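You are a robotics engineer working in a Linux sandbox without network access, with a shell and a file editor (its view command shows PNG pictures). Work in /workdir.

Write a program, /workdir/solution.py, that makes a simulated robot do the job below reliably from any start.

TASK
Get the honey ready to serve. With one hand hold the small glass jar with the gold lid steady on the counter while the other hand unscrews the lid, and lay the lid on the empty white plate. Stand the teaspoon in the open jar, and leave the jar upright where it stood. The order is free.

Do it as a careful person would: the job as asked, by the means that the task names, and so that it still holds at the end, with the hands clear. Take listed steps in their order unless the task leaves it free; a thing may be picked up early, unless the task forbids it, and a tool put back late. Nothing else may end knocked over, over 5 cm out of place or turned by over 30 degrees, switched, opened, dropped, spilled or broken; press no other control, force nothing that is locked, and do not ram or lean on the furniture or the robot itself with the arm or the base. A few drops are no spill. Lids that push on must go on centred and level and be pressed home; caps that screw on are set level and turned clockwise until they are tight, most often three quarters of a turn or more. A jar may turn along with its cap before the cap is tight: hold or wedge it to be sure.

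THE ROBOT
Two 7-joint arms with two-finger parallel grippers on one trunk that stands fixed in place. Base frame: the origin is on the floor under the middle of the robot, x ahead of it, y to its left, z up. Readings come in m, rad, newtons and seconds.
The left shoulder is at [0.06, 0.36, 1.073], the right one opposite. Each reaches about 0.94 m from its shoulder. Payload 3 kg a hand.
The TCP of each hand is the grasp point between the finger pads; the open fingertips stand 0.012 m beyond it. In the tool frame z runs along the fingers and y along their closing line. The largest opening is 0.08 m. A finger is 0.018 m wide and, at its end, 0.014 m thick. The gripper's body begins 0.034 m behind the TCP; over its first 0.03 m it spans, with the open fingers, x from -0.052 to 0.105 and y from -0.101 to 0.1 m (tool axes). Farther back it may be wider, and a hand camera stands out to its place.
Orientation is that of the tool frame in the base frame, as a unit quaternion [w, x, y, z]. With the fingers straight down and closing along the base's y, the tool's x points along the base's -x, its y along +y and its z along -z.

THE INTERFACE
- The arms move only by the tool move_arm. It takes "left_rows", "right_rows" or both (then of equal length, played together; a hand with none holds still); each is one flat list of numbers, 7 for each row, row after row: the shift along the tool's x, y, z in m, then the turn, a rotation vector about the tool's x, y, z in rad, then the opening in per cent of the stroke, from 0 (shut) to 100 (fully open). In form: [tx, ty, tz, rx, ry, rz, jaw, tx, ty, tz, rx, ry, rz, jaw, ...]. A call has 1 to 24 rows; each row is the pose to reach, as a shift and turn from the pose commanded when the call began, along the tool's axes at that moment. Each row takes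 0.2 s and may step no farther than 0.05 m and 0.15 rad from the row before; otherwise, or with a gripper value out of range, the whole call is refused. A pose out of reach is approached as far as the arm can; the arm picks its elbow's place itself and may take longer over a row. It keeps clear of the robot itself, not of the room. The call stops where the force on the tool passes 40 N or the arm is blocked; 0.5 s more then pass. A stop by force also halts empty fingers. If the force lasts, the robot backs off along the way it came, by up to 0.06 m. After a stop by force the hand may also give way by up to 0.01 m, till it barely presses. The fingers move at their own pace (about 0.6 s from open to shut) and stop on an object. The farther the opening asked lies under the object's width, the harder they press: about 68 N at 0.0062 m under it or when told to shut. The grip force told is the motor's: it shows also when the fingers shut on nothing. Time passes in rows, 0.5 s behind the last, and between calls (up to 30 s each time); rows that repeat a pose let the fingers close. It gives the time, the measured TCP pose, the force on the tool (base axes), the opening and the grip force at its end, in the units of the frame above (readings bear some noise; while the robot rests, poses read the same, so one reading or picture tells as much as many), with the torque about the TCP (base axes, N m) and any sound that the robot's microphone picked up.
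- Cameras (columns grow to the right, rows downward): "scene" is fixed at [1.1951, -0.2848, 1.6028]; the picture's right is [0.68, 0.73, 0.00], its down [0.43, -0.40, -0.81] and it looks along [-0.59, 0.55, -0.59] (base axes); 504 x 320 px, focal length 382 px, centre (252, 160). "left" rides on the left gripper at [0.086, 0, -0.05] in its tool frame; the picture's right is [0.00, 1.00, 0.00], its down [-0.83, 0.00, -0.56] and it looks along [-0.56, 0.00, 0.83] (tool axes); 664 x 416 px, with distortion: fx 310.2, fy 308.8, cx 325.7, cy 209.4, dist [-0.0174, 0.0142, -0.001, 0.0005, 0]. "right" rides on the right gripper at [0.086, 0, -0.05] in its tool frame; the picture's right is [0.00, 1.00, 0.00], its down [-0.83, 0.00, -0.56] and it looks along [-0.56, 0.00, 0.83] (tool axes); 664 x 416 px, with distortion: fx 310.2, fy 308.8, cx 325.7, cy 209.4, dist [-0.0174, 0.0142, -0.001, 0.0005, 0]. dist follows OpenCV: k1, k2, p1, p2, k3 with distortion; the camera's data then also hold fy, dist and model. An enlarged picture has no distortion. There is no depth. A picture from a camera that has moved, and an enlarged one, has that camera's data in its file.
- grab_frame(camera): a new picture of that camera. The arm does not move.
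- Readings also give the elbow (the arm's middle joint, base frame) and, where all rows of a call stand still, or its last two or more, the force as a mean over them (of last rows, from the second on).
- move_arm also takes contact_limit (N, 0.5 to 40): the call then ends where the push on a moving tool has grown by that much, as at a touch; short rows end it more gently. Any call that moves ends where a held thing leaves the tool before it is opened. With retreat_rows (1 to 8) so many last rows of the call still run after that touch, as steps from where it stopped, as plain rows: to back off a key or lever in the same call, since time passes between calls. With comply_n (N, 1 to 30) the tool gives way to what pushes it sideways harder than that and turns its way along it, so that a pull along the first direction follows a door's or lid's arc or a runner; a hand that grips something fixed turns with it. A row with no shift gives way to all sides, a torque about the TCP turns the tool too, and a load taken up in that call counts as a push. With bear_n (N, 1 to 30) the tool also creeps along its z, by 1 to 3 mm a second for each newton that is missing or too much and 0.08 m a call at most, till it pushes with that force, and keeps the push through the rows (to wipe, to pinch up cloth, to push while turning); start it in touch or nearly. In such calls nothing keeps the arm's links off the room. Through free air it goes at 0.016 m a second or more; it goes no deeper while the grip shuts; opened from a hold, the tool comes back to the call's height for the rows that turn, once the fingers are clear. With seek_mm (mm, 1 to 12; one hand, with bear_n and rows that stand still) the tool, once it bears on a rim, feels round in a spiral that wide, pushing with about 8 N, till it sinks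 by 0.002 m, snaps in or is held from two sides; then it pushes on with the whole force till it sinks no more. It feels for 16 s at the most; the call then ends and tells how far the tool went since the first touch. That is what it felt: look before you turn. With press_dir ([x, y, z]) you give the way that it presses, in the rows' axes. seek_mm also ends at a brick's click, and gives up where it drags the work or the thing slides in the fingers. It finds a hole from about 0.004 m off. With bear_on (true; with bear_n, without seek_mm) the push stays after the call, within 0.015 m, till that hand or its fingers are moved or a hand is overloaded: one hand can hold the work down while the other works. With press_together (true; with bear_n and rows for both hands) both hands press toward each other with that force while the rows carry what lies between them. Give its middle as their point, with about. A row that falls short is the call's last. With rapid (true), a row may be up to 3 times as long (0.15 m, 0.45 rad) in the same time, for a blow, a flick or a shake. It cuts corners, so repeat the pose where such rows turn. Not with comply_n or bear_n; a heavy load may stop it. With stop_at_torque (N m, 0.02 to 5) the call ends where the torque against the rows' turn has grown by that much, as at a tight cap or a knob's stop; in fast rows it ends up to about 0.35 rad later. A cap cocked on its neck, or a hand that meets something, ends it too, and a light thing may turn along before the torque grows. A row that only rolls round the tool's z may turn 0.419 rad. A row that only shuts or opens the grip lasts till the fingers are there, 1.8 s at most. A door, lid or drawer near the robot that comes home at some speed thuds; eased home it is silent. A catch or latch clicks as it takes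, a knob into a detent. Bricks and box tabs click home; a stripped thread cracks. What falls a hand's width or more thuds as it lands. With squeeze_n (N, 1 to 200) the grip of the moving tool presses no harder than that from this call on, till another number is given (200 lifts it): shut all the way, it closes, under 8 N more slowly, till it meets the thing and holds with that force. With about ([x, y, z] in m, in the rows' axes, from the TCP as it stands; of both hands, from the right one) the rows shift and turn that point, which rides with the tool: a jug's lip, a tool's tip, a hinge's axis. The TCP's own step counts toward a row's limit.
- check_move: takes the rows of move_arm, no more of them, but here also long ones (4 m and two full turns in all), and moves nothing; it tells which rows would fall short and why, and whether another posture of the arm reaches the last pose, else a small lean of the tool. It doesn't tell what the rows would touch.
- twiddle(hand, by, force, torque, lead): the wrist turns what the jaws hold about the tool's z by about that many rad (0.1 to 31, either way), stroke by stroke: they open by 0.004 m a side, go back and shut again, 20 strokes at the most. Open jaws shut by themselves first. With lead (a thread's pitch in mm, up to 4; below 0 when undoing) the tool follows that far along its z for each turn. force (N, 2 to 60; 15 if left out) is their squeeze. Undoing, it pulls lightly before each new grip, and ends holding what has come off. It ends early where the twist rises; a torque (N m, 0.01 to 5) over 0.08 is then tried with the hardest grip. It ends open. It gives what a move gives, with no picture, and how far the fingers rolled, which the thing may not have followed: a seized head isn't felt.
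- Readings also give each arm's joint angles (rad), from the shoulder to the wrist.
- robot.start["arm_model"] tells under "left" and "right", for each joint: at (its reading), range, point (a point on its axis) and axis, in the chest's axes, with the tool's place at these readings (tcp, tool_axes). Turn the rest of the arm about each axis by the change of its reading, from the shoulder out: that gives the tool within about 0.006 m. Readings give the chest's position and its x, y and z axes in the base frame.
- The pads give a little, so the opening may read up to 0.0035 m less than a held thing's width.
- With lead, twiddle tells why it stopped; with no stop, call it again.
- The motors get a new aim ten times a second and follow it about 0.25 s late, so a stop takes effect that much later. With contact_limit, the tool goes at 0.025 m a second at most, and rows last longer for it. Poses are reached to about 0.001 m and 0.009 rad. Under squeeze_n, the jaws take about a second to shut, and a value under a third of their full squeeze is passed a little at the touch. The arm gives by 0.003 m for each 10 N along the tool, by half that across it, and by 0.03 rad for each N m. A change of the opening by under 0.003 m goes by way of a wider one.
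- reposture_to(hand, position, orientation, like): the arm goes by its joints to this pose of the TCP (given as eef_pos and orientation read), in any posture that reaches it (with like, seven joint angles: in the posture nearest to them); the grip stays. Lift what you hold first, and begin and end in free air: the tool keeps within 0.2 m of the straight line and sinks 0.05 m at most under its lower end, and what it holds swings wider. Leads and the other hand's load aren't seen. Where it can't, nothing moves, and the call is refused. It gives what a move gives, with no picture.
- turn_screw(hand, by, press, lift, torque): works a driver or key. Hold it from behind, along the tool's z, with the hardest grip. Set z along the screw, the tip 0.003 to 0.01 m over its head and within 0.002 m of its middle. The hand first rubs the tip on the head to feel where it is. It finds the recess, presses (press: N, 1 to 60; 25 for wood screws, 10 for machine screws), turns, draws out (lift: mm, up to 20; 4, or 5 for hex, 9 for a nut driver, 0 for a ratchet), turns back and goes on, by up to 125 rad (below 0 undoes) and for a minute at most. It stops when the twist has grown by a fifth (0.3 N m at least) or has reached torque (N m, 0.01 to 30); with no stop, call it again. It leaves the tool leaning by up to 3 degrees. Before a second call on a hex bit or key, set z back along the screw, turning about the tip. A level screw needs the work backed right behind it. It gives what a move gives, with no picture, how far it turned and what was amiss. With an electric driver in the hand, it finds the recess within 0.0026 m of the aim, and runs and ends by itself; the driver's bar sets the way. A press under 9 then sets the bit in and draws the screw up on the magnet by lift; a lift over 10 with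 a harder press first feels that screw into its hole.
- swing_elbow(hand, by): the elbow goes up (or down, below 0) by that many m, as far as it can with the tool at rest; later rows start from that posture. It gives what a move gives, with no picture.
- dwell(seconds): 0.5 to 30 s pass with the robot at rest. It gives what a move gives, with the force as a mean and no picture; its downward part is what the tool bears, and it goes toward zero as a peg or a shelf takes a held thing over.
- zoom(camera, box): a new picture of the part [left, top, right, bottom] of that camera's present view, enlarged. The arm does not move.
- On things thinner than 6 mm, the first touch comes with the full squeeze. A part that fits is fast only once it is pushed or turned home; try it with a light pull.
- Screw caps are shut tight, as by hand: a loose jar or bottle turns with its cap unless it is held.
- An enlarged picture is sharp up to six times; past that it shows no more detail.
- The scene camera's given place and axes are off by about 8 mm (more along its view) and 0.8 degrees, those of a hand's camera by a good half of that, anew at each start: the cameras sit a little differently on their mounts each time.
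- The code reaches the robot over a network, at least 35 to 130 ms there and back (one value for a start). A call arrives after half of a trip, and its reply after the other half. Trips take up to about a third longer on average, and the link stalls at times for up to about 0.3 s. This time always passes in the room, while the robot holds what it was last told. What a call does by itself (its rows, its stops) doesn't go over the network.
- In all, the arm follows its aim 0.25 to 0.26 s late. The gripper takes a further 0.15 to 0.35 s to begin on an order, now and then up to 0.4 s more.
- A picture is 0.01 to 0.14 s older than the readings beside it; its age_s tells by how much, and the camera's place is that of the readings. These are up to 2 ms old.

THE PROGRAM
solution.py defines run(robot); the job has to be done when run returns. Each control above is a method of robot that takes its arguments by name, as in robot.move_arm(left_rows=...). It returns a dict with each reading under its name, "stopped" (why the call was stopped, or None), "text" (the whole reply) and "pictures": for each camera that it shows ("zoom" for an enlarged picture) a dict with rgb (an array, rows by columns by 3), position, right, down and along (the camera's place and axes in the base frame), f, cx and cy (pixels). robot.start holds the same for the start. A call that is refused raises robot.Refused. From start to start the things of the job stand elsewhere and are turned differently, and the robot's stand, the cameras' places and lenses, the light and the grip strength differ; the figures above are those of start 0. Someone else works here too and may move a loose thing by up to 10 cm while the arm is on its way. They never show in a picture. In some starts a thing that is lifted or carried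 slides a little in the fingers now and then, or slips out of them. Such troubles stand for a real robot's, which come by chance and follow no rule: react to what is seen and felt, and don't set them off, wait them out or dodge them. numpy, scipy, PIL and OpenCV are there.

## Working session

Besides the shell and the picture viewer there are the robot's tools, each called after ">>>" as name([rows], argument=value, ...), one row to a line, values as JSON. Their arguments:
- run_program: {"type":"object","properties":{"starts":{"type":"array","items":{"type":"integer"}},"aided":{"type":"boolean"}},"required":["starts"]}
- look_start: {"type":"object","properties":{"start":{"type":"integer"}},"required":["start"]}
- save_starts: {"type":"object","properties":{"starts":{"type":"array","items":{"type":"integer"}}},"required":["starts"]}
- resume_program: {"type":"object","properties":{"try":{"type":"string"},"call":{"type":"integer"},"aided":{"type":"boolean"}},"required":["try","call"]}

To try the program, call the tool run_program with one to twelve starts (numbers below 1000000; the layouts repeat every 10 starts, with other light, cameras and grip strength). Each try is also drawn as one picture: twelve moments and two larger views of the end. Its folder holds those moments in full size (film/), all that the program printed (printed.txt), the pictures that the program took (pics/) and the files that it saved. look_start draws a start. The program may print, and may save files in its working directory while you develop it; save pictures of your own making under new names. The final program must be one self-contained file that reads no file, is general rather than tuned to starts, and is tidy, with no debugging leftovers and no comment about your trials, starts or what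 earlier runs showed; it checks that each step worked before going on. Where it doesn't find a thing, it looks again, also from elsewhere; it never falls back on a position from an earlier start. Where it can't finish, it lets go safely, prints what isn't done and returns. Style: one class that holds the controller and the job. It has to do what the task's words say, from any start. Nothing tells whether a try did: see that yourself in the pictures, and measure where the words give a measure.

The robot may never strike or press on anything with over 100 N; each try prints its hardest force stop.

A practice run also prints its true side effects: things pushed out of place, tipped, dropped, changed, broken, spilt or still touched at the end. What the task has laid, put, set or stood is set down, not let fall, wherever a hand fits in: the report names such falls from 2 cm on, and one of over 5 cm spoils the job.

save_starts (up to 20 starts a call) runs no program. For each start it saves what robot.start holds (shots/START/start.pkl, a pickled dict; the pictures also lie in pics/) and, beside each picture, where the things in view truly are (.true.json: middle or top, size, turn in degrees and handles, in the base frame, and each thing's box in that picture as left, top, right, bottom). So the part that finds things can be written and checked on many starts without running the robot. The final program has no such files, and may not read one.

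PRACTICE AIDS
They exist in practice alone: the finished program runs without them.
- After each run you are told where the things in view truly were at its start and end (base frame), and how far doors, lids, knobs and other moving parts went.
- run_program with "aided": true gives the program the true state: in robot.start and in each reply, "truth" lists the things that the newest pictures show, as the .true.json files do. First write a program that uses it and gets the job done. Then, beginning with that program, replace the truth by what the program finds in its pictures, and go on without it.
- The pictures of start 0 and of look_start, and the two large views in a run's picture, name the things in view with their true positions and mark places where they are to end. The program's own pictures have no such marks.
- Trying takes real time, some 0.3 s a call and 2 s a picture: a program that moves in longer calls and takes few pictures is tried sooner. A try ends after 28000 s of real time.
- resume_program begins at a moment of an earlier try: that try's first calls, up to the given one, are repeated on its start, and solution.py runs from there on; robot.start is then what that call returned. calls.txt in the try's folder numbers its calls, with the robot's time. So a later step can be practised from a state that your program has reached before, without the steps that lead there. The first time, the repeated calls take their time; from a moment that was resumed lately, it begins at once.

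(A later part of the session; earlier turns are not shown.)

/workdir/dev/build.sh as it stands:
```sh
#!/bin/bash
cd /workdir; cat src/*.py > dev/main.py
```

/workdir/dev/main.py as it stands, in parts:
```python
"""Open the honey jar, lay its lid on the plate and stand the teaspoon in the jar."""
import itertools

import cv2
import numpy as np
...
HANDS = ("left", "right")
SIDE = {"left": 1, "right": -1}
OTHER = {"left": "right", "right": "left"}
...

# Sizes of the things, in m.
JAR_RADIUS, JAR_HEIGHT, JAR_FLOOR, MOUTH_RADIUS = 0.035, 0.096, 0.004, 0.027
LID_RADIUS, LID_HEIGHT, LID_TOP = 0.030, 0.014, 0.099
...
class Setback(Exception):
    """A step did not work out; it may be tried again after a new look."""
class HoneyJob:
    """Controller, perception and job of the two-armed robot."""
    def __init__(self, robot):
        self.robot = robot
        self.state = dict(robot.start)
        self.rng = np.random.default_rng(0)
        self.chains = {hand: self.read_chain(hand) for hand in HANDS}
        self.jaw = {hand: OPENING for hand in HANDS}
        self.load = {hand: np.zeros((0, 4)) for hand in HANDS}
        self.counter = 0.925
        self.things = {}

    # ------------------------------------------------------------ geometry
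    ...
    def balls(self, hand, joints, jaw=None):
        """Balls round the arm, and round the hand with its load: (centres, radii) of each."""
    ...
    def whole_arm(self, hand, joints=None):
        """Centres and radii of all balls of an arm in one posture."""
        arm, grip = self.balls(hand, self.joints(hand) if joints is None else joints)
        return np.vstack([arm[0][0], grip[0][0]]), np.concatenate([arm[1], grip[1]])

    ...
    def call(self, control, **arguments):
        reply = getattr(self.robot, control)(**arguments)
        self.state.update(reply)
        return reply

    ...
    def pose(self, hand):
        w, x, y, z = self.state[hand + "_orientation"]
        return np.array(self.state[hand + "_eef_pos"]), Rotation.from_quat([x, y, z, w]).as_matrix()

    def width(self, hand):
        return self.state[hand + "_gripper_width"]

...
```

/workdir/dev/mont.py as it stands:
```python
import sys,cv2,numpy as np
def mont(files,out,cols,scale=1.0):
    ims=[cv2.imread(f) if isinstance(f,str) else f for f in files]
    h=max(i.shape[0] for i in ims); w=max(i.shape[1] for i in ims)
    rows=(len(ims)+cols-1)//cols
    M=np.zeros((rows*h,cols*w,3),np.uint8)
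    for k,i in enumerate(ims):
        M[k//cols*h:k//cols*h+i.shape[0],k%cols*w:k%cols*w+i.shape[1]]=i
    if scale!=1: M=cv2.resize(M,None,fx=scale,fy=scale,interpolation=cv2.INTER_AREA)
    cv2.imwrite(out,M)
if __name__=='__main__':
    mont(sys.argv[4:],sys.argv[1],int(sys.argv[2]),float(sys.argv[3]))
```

View /workdir/dev/m.png

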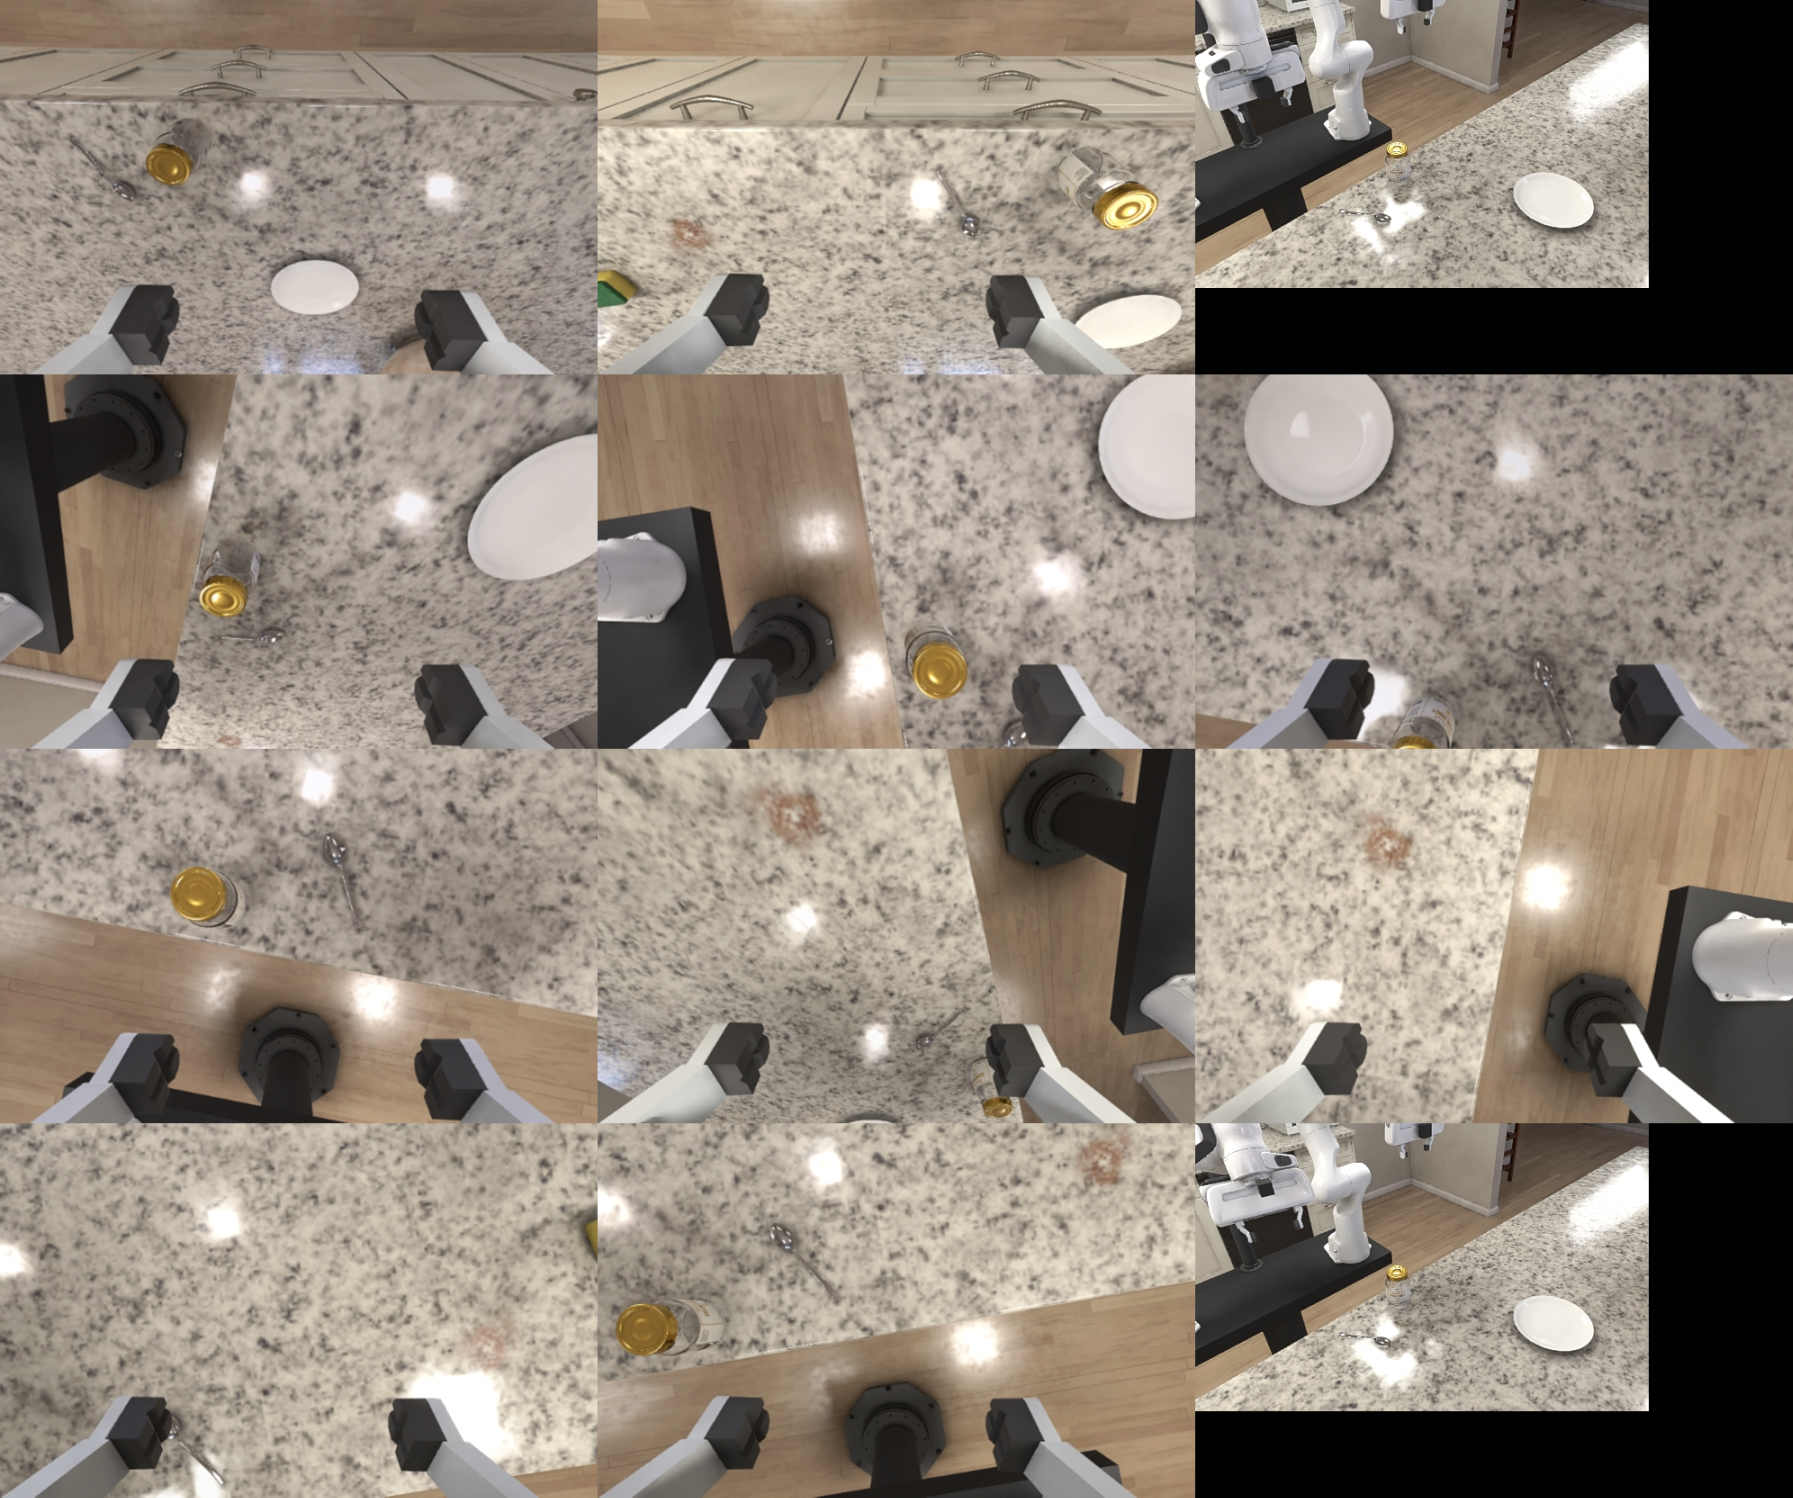

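```bash
cd /workdir && python3 - <<'E'
import re
s=open('src/00_head.py').read()
s=s.replace("import itertools\n","import itertools\nfrom types import SimpleNamespace\n")
s=s.replace("""        self.counter = 0.925
        self.things = {}
""","""        self.mounts = {camera: np.zeros(6) for camera in CAMERAS}
        self.counter = USUAL_COUNTER
        self.things = {}
""")
s=s.replace("""SIDE = {""","""CAMERAS = HANDS + ("scene",)
SIDE = {""")
s=s.replace("""# Sizes of the things, in m.
""","""# The part of the room that is mapped (least x and y, size in x and y) and a first guess of its height.
AREA_CORNER, AREA_SIZE = np.array([0.25, -0.75]), np.array([1.1, 1.6])
USUAL_COUNTER = 0.9

# Sizes of the things, in m.
""")
open('src/00_head.py','w').write(s)
E
cat > src/30_camera.py <<'E'

    # ------------------------------------------------------------- cameras

    def read_picture(self, camera, picture):
        """A view: the picture, its camera's data and the balls of the robot that may hide things."""
        fingers = [self.pose(hand)[0] + self.pose(hand)[1] @ (0, side * (self.width(hand) / 2 + out), back)
                   for hand in HANDS for side in (-1, 1)
                   for out, back in ((0.006, 0.004), (0.008, -0.01), (0.014, -0.024), (0.018, -0.038))]
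        centres, radii = zip(*(self.whole_arm(hand) for hand in HANDS), (fingers, np.full(len(fingers), 0.0135)))
        view = SimpleNamespace(
            camera=camera, rgb=np.ascontiguousarray(picture["rgb"]), position=np.array(picture["position"]),
            axes=np.column_stack([picture["right"], picture["down"], picture["along"]]),
            focal=np.array([picture["f"], picture.get("fy") or picture["f"]]),
            centre=np.array([picture["cx"], picture["cy"]]) - 0.5,
            lens=np.array(picture["dist"] if picture.get("dist") is not None else np.zeros(5), float))
        view.size = np.array(view.rgb.shape[1::-1])
        view.free = self.unhidden(view, np.vstack(centres), np.concatenate(radii))
        return view

    def unhidden(self, view, centres, radii):
        """Mask of the pixels whose rays miss these balls."""
        coarse = view.size // 4
        pixels = (np.dstack(np.meshgrid(*map(np.arange, coarse))).reshape(-1, 2) + 0.5) * view.size / coarse
        eye, rays = self.rays(view, pixels)
        ranges = np.linalg.norm(centres - eye, axis=1)
        outside = ranges > radii + 0.025
        cones = np.sqrt(1 - (radii[outside] / ranges[outside]) ** 2)
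        hidden = (rays @ ((centres - eye) / ranges[:, None])[outside].T > cones).any(axis=1)
        hidden = cv2.dilate(hidden.reshape(coarse[::-1]).astype(np.uint8), np.ones((3, 3)))
        return 1 - cv2.resize(hidden, view.size.tolist(), interpolation=cv2.INTER_NEAREST)

    def look(self, camera):
        self.call("dwell", seconds=0.5)
        return self.read_picture(camera, self.call("grab_frame", camera=camera)["pictures"][camera])

    def eye(self, view):
        """Place and axes of a view's camera, corrected for how it sits on its mount."""
        mount = self.mounts[view.camera]
        return view.position + view.axes @ mount[:3], view.axes @ Rotation.from_rotvec(mount[3:]).as_matrix()

    def project(self, view, points):
        """Pixels of points in the base frame; those behind the camera land outside the picture."""
        eye, axes = self.eye(view)
        local = (np.asarray(points) - eye) @ axes
        x, y = np.moveaxis(np.clip(local[..., :2] / np.maximum(local[..., 2:], 1e-6), -1.6, 1.6), -1, 0)
        k1, k2, p1, p2, k3 = view.lens
        square = x * x + y * y
        radial = 1 + square * (k1 + square * (k2 + square * k3))
        bent = np.stack([x * radial + 2 * p1 * x * y + p2 * (square + 2 * x * x),
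                         y * radial + 2 * p2 * x * y + p1 * (square + 2 * y * y)], axis=-1)
        return np.where(square[..., None] < 2.4, bent * view.focal + view.centre, -1e4)

    def rays(self, view, pixels):
        """The camera's place and unit vectors from it through the pixels."""
        eye, axes = self.eye(view)
        flat = (np.asarray(pixels, float) - view.centre) / view.focal
        flat = cv2.undistortPoints(flat.reshape(-1, 1, 2), np.eye(3), view.lens)[:, 0]
        rays = np.column_stack([flat, np.ones(len(flat))]) @ axes.T
        return eye, rays / np.linalg.norm(rays, axis=1, keepdims=True)

    def on_level(self, view, pixels, height=0.0):
        """Where the pixels' rays meet the level that high over the counter."""
        eye, rays = self.rays(view, pixels)
        return eye + rays * ((self.counter + height - eye[2]) / np.minimum(rays[:, 2], -1e-3))[:, None]

    def grid(self, corner, size, cell, height=0.0):
        """Points of a level grid; rows run along y and columns along x."""
        x, y = np.meshgrid(*(start + np.arange(round(extent / cell)) * cell for start, extent in zip(corner, size)))
        return np.dstack([x, y, np.full_like(x, self.counter + height)])

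    def sample(self, view, image, points):
        """An image of this view at a grid of points, and which of them are in sight."""
        pixels = self.project(view, points).astype(np.float32)
        return (cv2.remap(image, pixels, None, cv2.INTER_LINEAR, borderMode=cv2.BORDER_REPLICATE),
                cv2.remap(view.free, pixels, None, cv2.INTER_NEAREST) > 0)

    def coarseness(self, view, points):
        """About how much of the counter one pixel covers at these points, in m."""
        away = points - self.eye(view)[0]
        depth = np.maximum(away @ view.axes[:, 2], 1e-3)
        return depth / view.focal[0] * np.sqrt(depth / np.abs(away[..., 2]))

    def landmarks(self, view):
        """Pixels and descriptors of the specks on the counter, described as seen from above."""
        cell = 0.0015
        points = self.grid(AREA_CORNER, AREA_SIZE, cell)
        gray, seen = self.sample(view, cv2.cvtColor(view.rgb, cv2.COLOR_RGB2GRAY), points)
        seen = cv2.erode((seen & (self.coarseness(view, points) < 0.004)).astype(np.uint8), np.ones((9, 9)))
        sift = cv2.SIFT_create(2500, contrastThreshold=0.02)
        specks = {speck.pt: cv2.KeyPoint(*speck.pt, speck.size, 0) for speck in sift.detect(gray, seen)}
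        specks, descriptors = sift.compute(gray, list(specks.values()))
        if len(specks) < 2:
            return np.zeros((0, 2)), np.zeros((0, 128), np.float32)
        places = AREA_CORNER + (np.array([speck.pt for speck in specks]) - 0.25) * cell
        return self.project(view, np.column_stack([places, np.full(len(places), self.counter)])), descriptors

    def pair_up(self, views):
        """For each two views, the pixels in both of specks that they share."""
        pairs = []
        marks = [(view, *self.landmarks(view)) for view in views]
        for (first, pixels, looks), (second, others, other_looks) in itertools.combinations(marks, 2):
            if min(len(pixels), len(others)) < 12:
                continue
            found = np.array([(best.queryIdx, best.trainIdx) for best, rival
                              in cv2.BFMatcher().knnMatch(looks, other_looks, k=2)
                              if best.distance < 0.75 * rival.distance]).reshape(-1, 2)
            if len(found) >= 12:
                here, there = pixels[found[:, 0]], others[found[:, 1]]
                _, agree = cv2.estimateAffine2D(self.on_level(first, here)[:, :2] * 1000,
                                                self.on_level(second, there)[:, :2] * 1000, ransacReprojThreshold=3)
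                agree = np.flatnonzero(agree)
                if len(agree) >= 12:
                    agree = self.rng.permutation(agree)[:80]
                    pairs.append((first, here[agree], second, there[agree]))
        return pairs

    def calibrate(self, views):
        """Fit the counter's height and the cameras' mounts so that the views agree on the counter."""
        pairs = self.pair_up(views)
        if not pairs:
            raise Setback("the views have nothing in common")

        def misfit(values):
            self.counter = values[0]
            self.mounts = dict(zip(CAMERAS, values[1:].reshape(-1, 6)))
            errors = [values[1:] / np.tile([0.005] * 3 + [0.01] * 3, len(CAMERAS))]
            for first, here, second, there in pairs:
                one, two = self.on_level(first, here), self.on_level(second, there)
                blur = np.hypot(self.coarseness(first, one), self.coarseness(second, two))
                errors.append(((one - two)[:, :2] / blur[:, None]).ravel())
            return np.concatenate(errors)

        start = np.concatenate([[self.counter]] + [self.mounts[camera] for camera in CAMERAS])
        return misfit(least_squares(misfit, start, loss="soft_l1", x_scale=0.01).x)
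E
dev/build.sh
cat > dev/off.py <<'E'
import sys,pickle,json,time,types; sys.path.insert(0,'/workdir/dev')
from main import *
from mont import mont
np.set_printoptions(precision=4,suppress=True,linewidth=200)
def truth(k):
    T={}
    for c in ('scene','left','right'):
        for o in json.load(open(f'/workdir/shots/{k%10}/pics/000_{c}.true.json'))['things']:
            if 'centre' in o: T[o['name']]=o
    return T
def load(k,run='011'):
    shots,start=pickle.load(open(f'/workdir/runs/{run}_start{k}/survey.pkl','rb'))
    j=HoneyJob(types.SimpleNamespace(start=start)); V=[]
    for c,p,st in shots:
        j.state.update(st); V.append(j.read_picture(c,p))
    return j,V
def cal(k,run='011'):
    import os
    j,V=load(k,run); f=f'/workdir/dev/cal_{run}_{k}.pkl'
    if os.path.exists(f): j.counter,j.mounts=pickle.load(open(f,'rb'))
    else:
        j.calibrate(V[:3]); j.calibrate(V); pickle.dump((j.counter,j.mounts),open(f,'wb'))
    return j,V
E
cat > dev/t1.py <<'E'
from off import *
for k in range(10):
    j,V=load(k); t=time.time()
    P=j.pair_up(V[:3]); n=[(a.camera,b.camera,len(h)) for a,h,b,_ in P]
    j.calibrate(V[:3]); c0=j.counter
    e=j.calibrate(V)
    print(k,n,'%.4f %.4f'%(c0,j.counter),len(e),'%.2f'%np.median(abs(e)),j.mounts['left'],j.mounts['right'],'%.1fs'%(time.time()-t))
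    if k==0: mont([(v.rgb[...,::-1]*(0.5+0.5*v.free[...,None])).astype(np.uint8) for v in V],'m.png',3,0.7)
E
cd dev && python3 t1.py
```

```text
0 [('left', 'right', 80), ('left', 'scene', 80), ('right', 'scene', 80)] 0.9205 0.9237 10418 0.10 [-0.0009  0.0001  0.0089  0.0044 -0.0062 -0.0147] [ 0.0052  0.0014  0.0003  0.0041 -0.0054 -0.0034] 15.5s
1 [('left', 'right', 80), ('left', 'scene', 80), ('right', 'scene', 80)] 0.9212 0.9236 10418 0.11 [-0.0006 -0.0009  0.0014  0.0005 -0.0004 -0.0108] [ 0.0042 -0.0011  0.0023  0.0027 -0.0053  0.0077] 16.3s
2 [('left', 'right', 80), ('left', 'scene', 80), ('right', 'scene', 80)] 0.9212 0.9249 10400 0.12 [ 0.0039  0.      0.0002  0.0077 -0.0057  0.0057] [-0.0025 -0.0011 -0.0029  0.0004  0.0007  0.0021] 15.1s
3 [('left', 'right', 80), ('left', 'scene', 80), ('right', 'scene', 80)] 0.9299 0.9240 10308 0.13 [ 0.001   0.0015  0.0116 -0.0043 -0.0045 -0.0067] [-0.0065 -0.0022 -0.0061 -0.0073 -0.0074  0.0031] 15.9s
4 [('left', 'right', 80), ('left', 'scene', 80), ('right', 'scene', 80)] 0.9280 0.9245 10418 0.10 [ 0.0014  0.0018  0.0045  0.0014 -0.0017  0.0005] [-0.0031 -0.001   0.0087  0.0048  0.0113  0.0023] 13.2s
5 [('left', 'right', 80), ('left', 'scene', 80), ('right', 'scene', 80)] 0.9185 0.9237 10372 0.11 [-0.0025 -0.0016  0.0055 -0.0074 -0.003   0.0036] [ 0.0028  0.002  -0.0059 -0.0066  0.0027  0.01  ] 13.3s
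6 [('left', 'right', 80), ('left', 'scene', 80), ('right', 'scene', 80)] 0.9216 0.9234 10408 0.13 [-0.0002 -0.0001  0.007   0.0021 -0.002  -0.0006] [ 0.0025 -0.0006 -0.0007 -0.0032 -0.0086  0.0025] 13.8s
7 [('left', 'right', 80), ('left', 'scene', 80), ('right', 'scene', 80)] 0.9281 0.9238 10160 0.10 [ 0.0003 -0.0022 -0.0013  0.0027 -0.0038  0.0037] [-0.0033  0.002   0.0122 -0.0025  0.0032  0.0034] 13.7s
8 [('left', 'right', 80), ('left', 'scene', 80), ('right', 'scene', 80)] 0.9249 0.9241 10402 0.09 [-0.0021  0.0054  0.0006  0.0008 -0.0098  0.0001] [ 0.005   0.0002  0.0073  0.0026 -0.0013 -0.0032] 14.7s
9 [('left', 'right', 80), ('left', 'scene', 80), ('right', 'scene', 50)] 0.9250 0.9228 9480 0.13 [ 0.0001 -0.0002 -0.0007 -0.0029 -0.0008  0.0033] [-0.0012 -0.0014  0.0049  0.0051  0.0056  0.0052] 13.6s
```

View /workdir/dev/m.png

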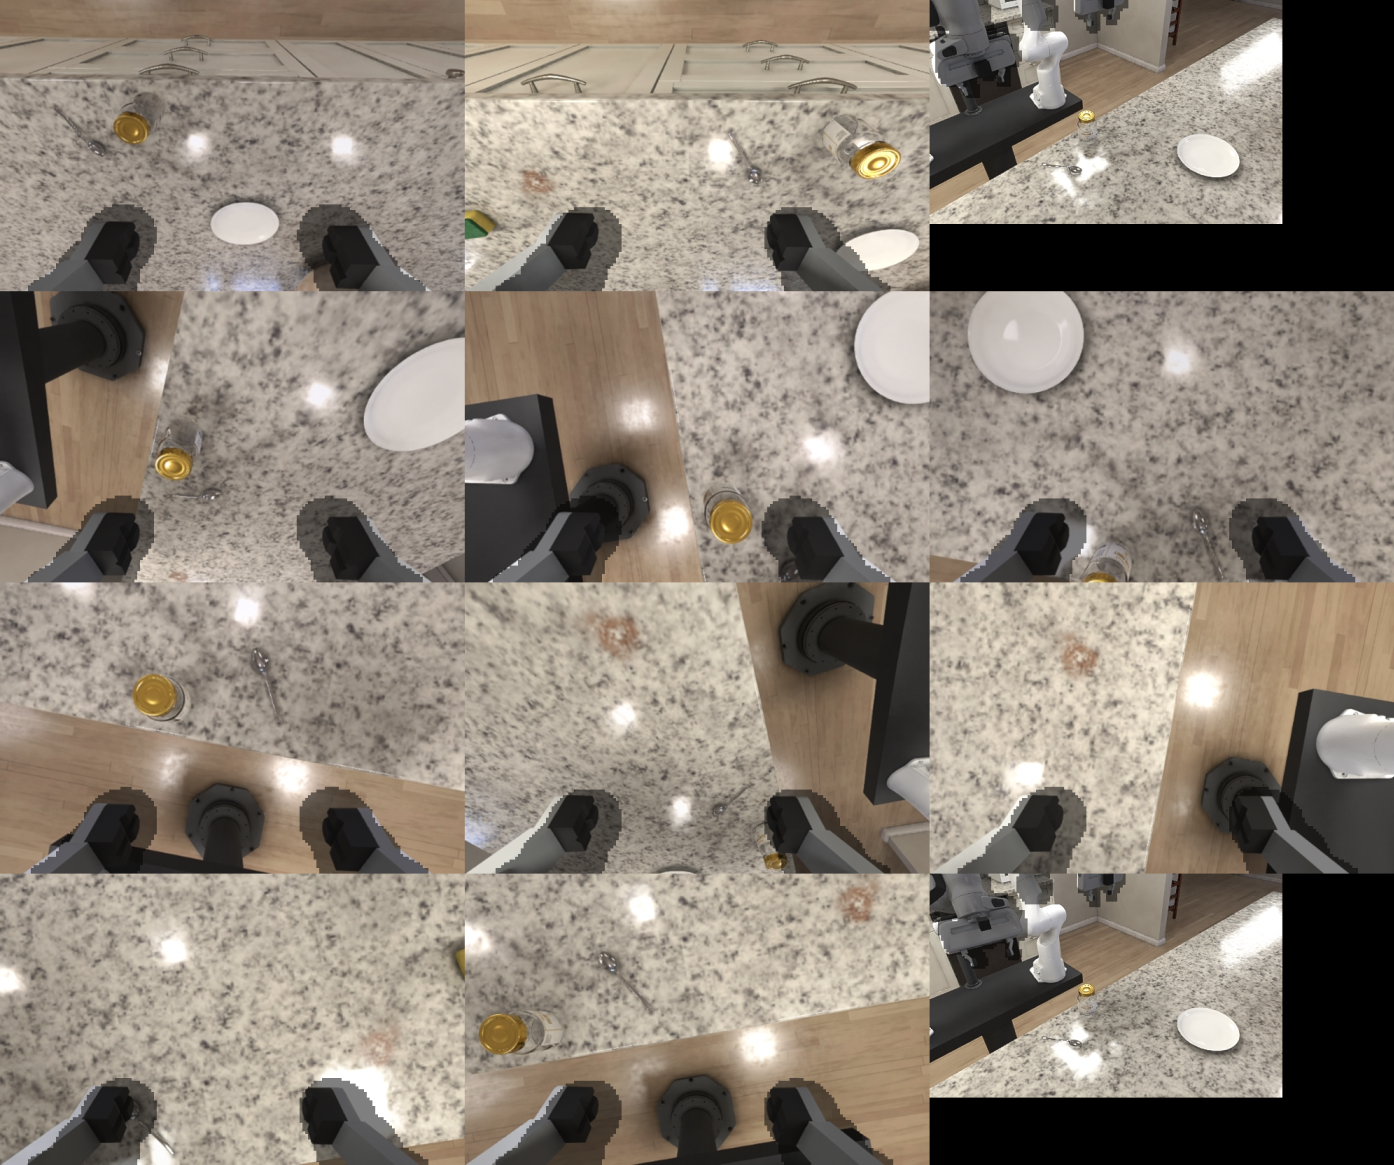

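```bash
cd /workdir/dev && cat > t2.py <<'E'
from off import *
out=[]
for k in map(int,sys.argv[1:]):
    j,V=cal(k); G=j.grid(AREA_CORNER,AREA_SIZE,0.002)
    S=0;W=0; hs=[];ws=[]
    for v in V:
        im,seen=j.sample(v,v.rgb,G); c=j.coarseness(v,G); w=seen*(0.001/c)**4
        S=S+im*w[...,None]; W=W+w
        g=np.log(cv2.cvtColor(im,cv2.COLOR_RGB2GRAY).astype(np.float32)+10)
        hs.append(cv2.GaussianBlur(g,(0,0),1.2)-cv2.GaussianBlur(g,(0,0),4)); ws.append((seen&(c<0.004)).astype(np.float32))
    M=(S/(W[...,None]+1e-9)).astype(np.uint8)
    best=np.zeros(W.shape,np.float32); 
    B=lambda a:cv2.GaussianBlur(a,(0,0),5)
    num=0;den=0
    N=[h/np.sqrt(B(h*h)+0.02**2) for h in hs]
    s1=sum(n*w for n,w in zip(N,ws)); s2=sum(n*n*w for n,w in zip(N,ws)); c=sum(ws)
    agree=B(s1*s1-s2)/(B(c*(c-1))+1e-3)
    out+=[M[::-1,:,::-1],cv2.cvtColor(np.clip(agree*255,0,255).astype(np.uint8)[::-1],cv2.COLOR_GRAY2BGR)]
mont(out,'m.png',4,0.9)
E
python3 t2.py 0 1 2 3
```

```text
(no output)
```

View /workdir/dev/m.png

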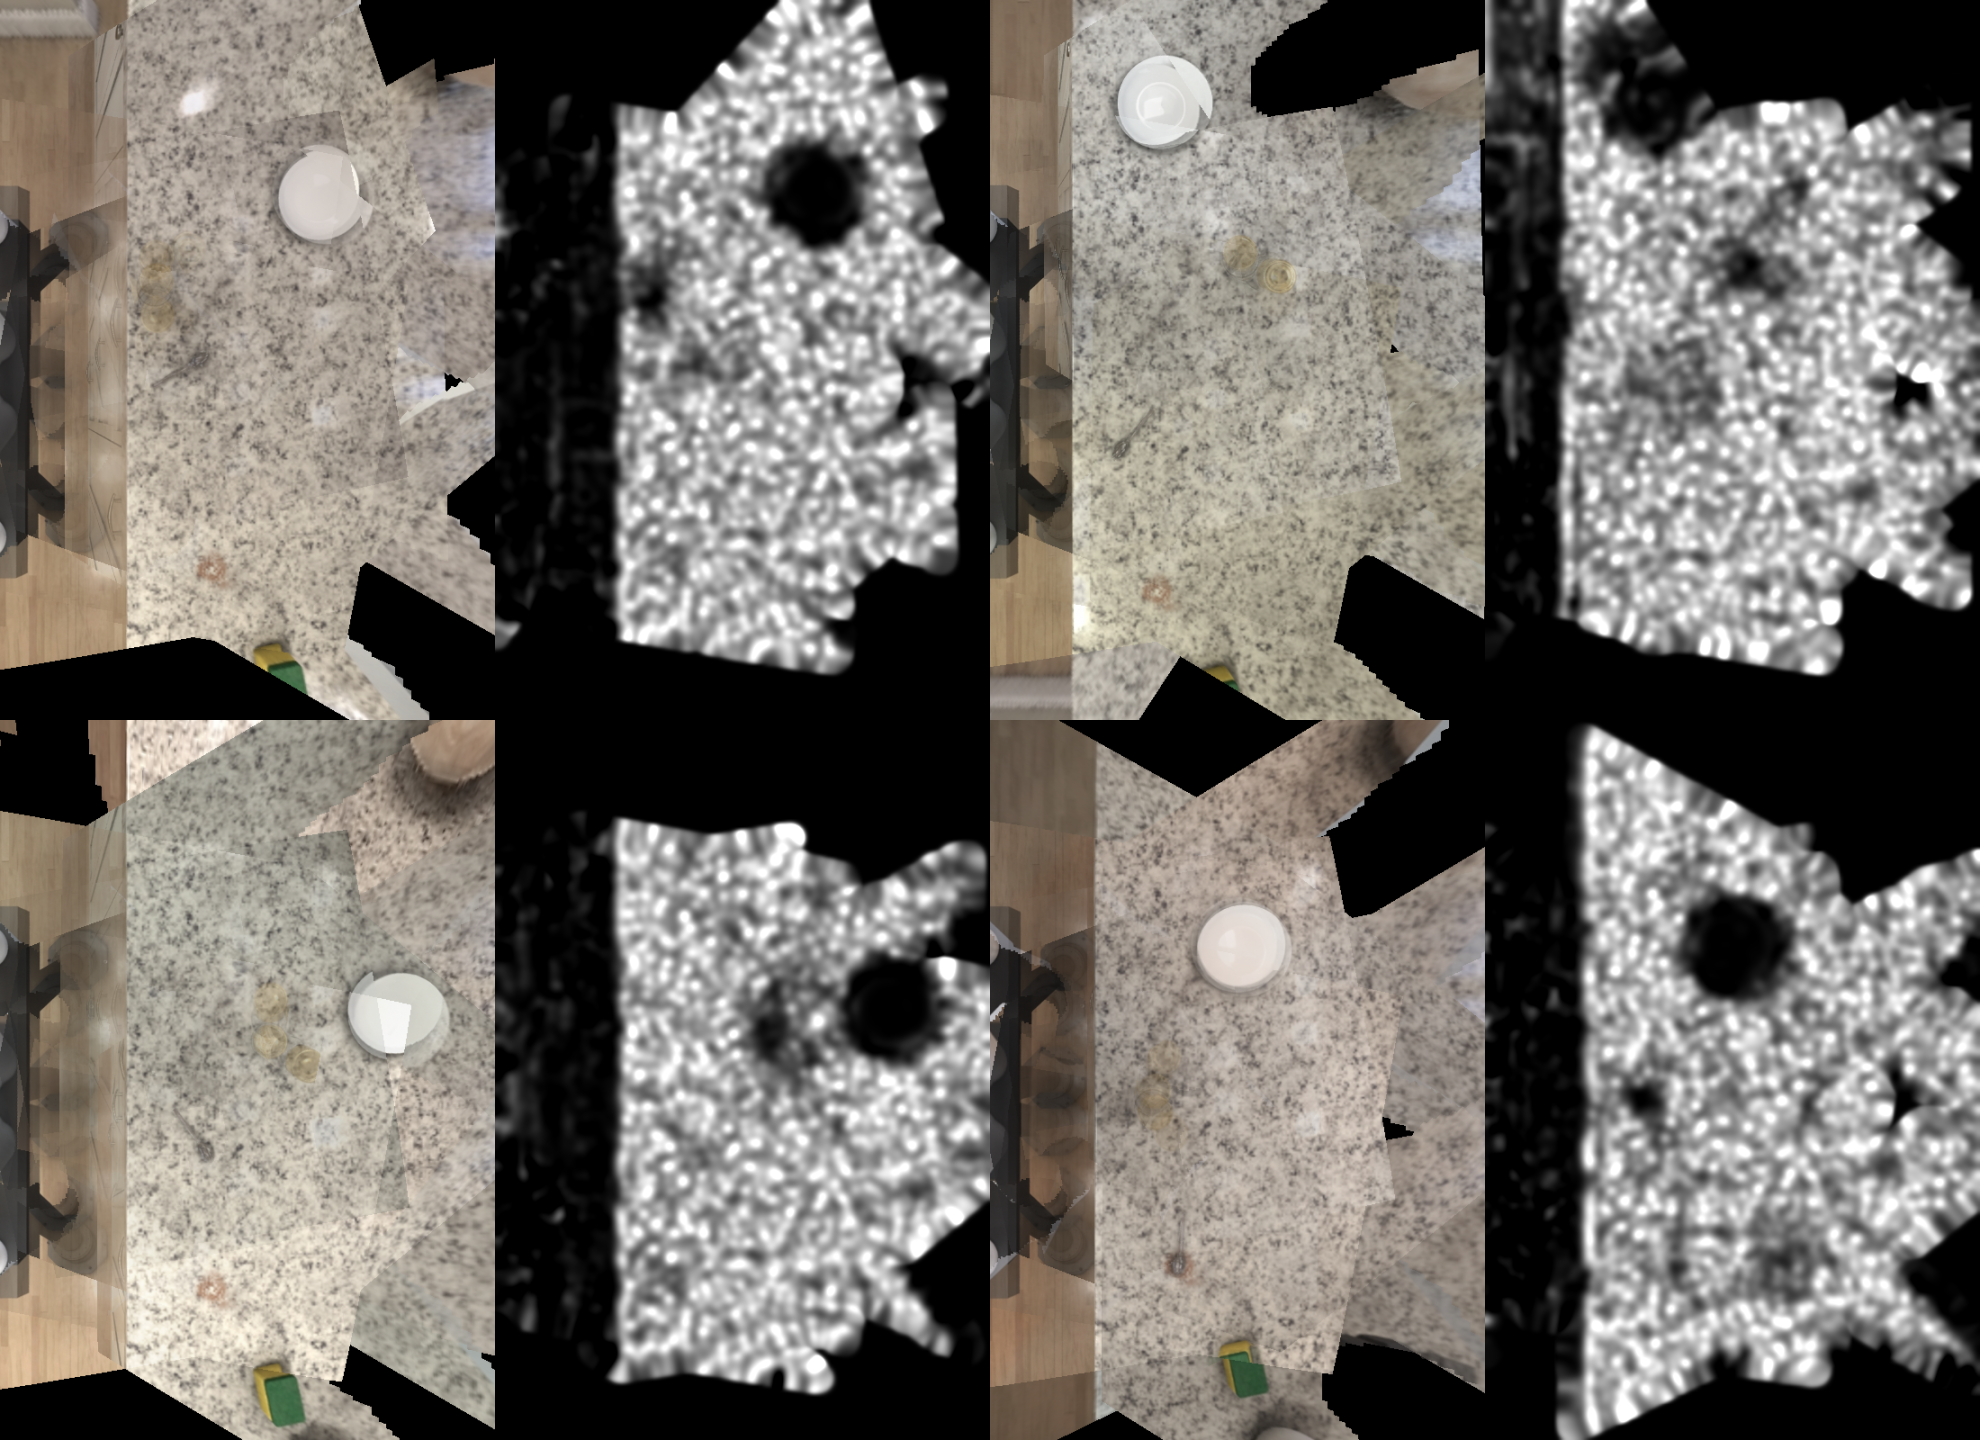

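```bash
cd /workdir/dev && cat > t3.py <<'E'
from off import *
out=[]
for k in range(10):
    j,V=cal(k); T=truth(k); c=np.array(T['lid']['centre']); row=[]
    for v in V[:11]:
        G=j.grid(c[:2]-0.06,(0.12,0.12),0.0008,0.099)
        im,seen=j.sample(v,v.rgb,G)
        if seen[75,75]: 
            im=im.copy(); cv2.circle(im,(75,75),int(0.03/0.0008),(255,0,0),1); row.append(im[::-1,:,::-1].copy())
    row+= [np.zeros((150,150,3),np.uint8)]*(11-len(row)); out+=row
mont(out,'m.png',11,1.0)
E
python3 t3.py
```

```text
Traceback (most recent call last):
  File "/workdir/dev/t3.py", line 4, in <module>
    j,V=cal(k); T=truth(k); c=np.array(T['lid']['centre']); row=[]
                                       ~^^^^^^^
KeyError: 'lid'
```

View /workdir/dev/m.png

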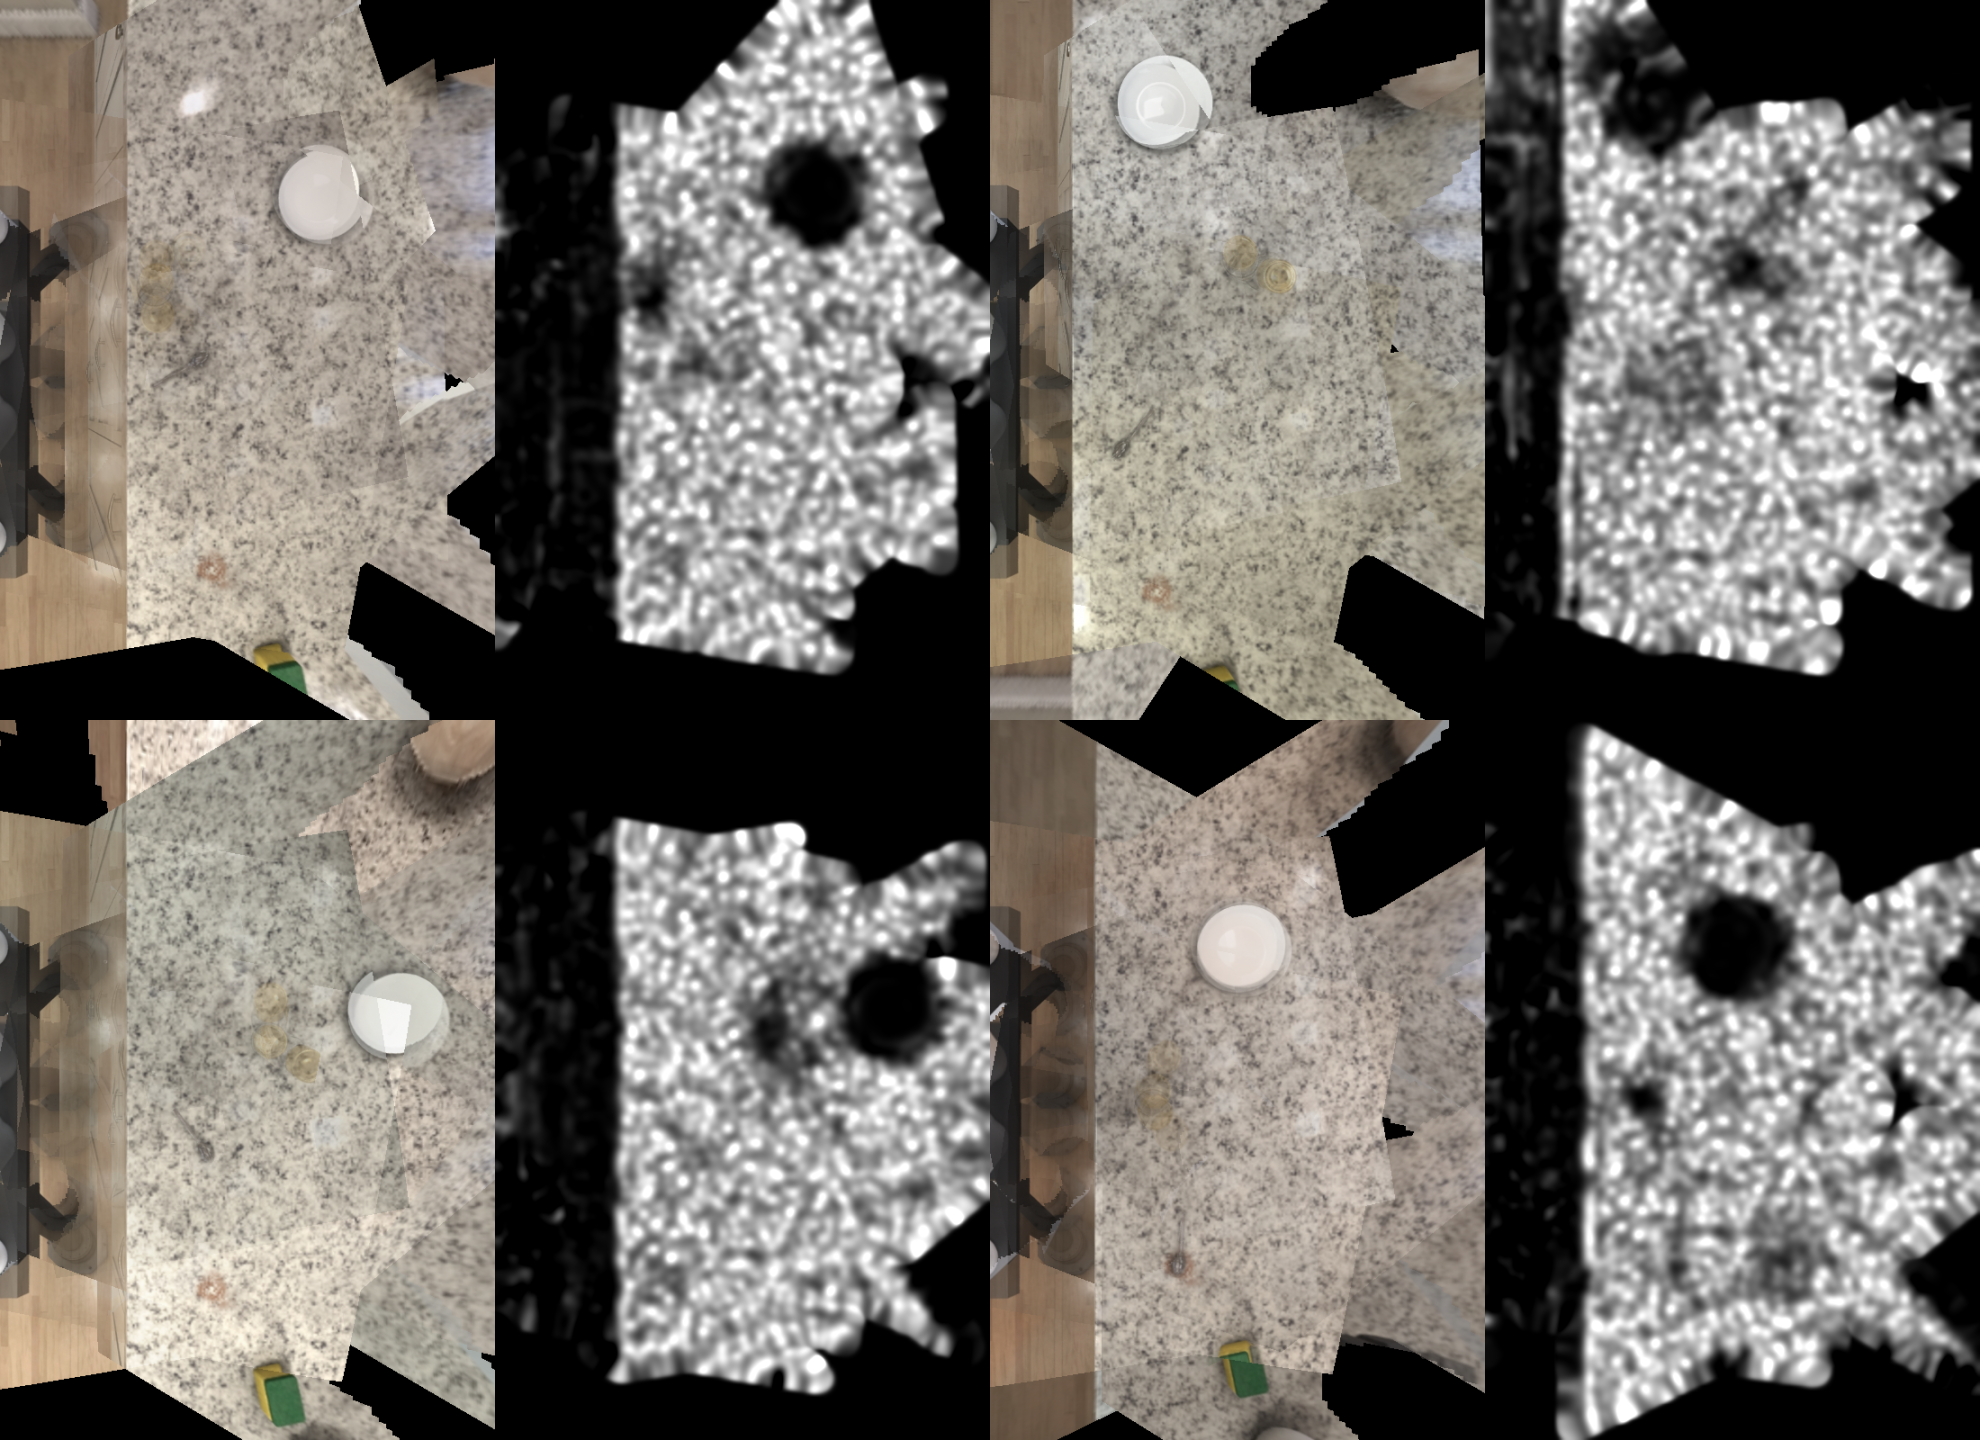

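```bash
cd /workdir/dev && sed -i "s/T\['lid'\]/T['honey jar']/" t3.py && python3 t3.py
```

```text
(no output)
```

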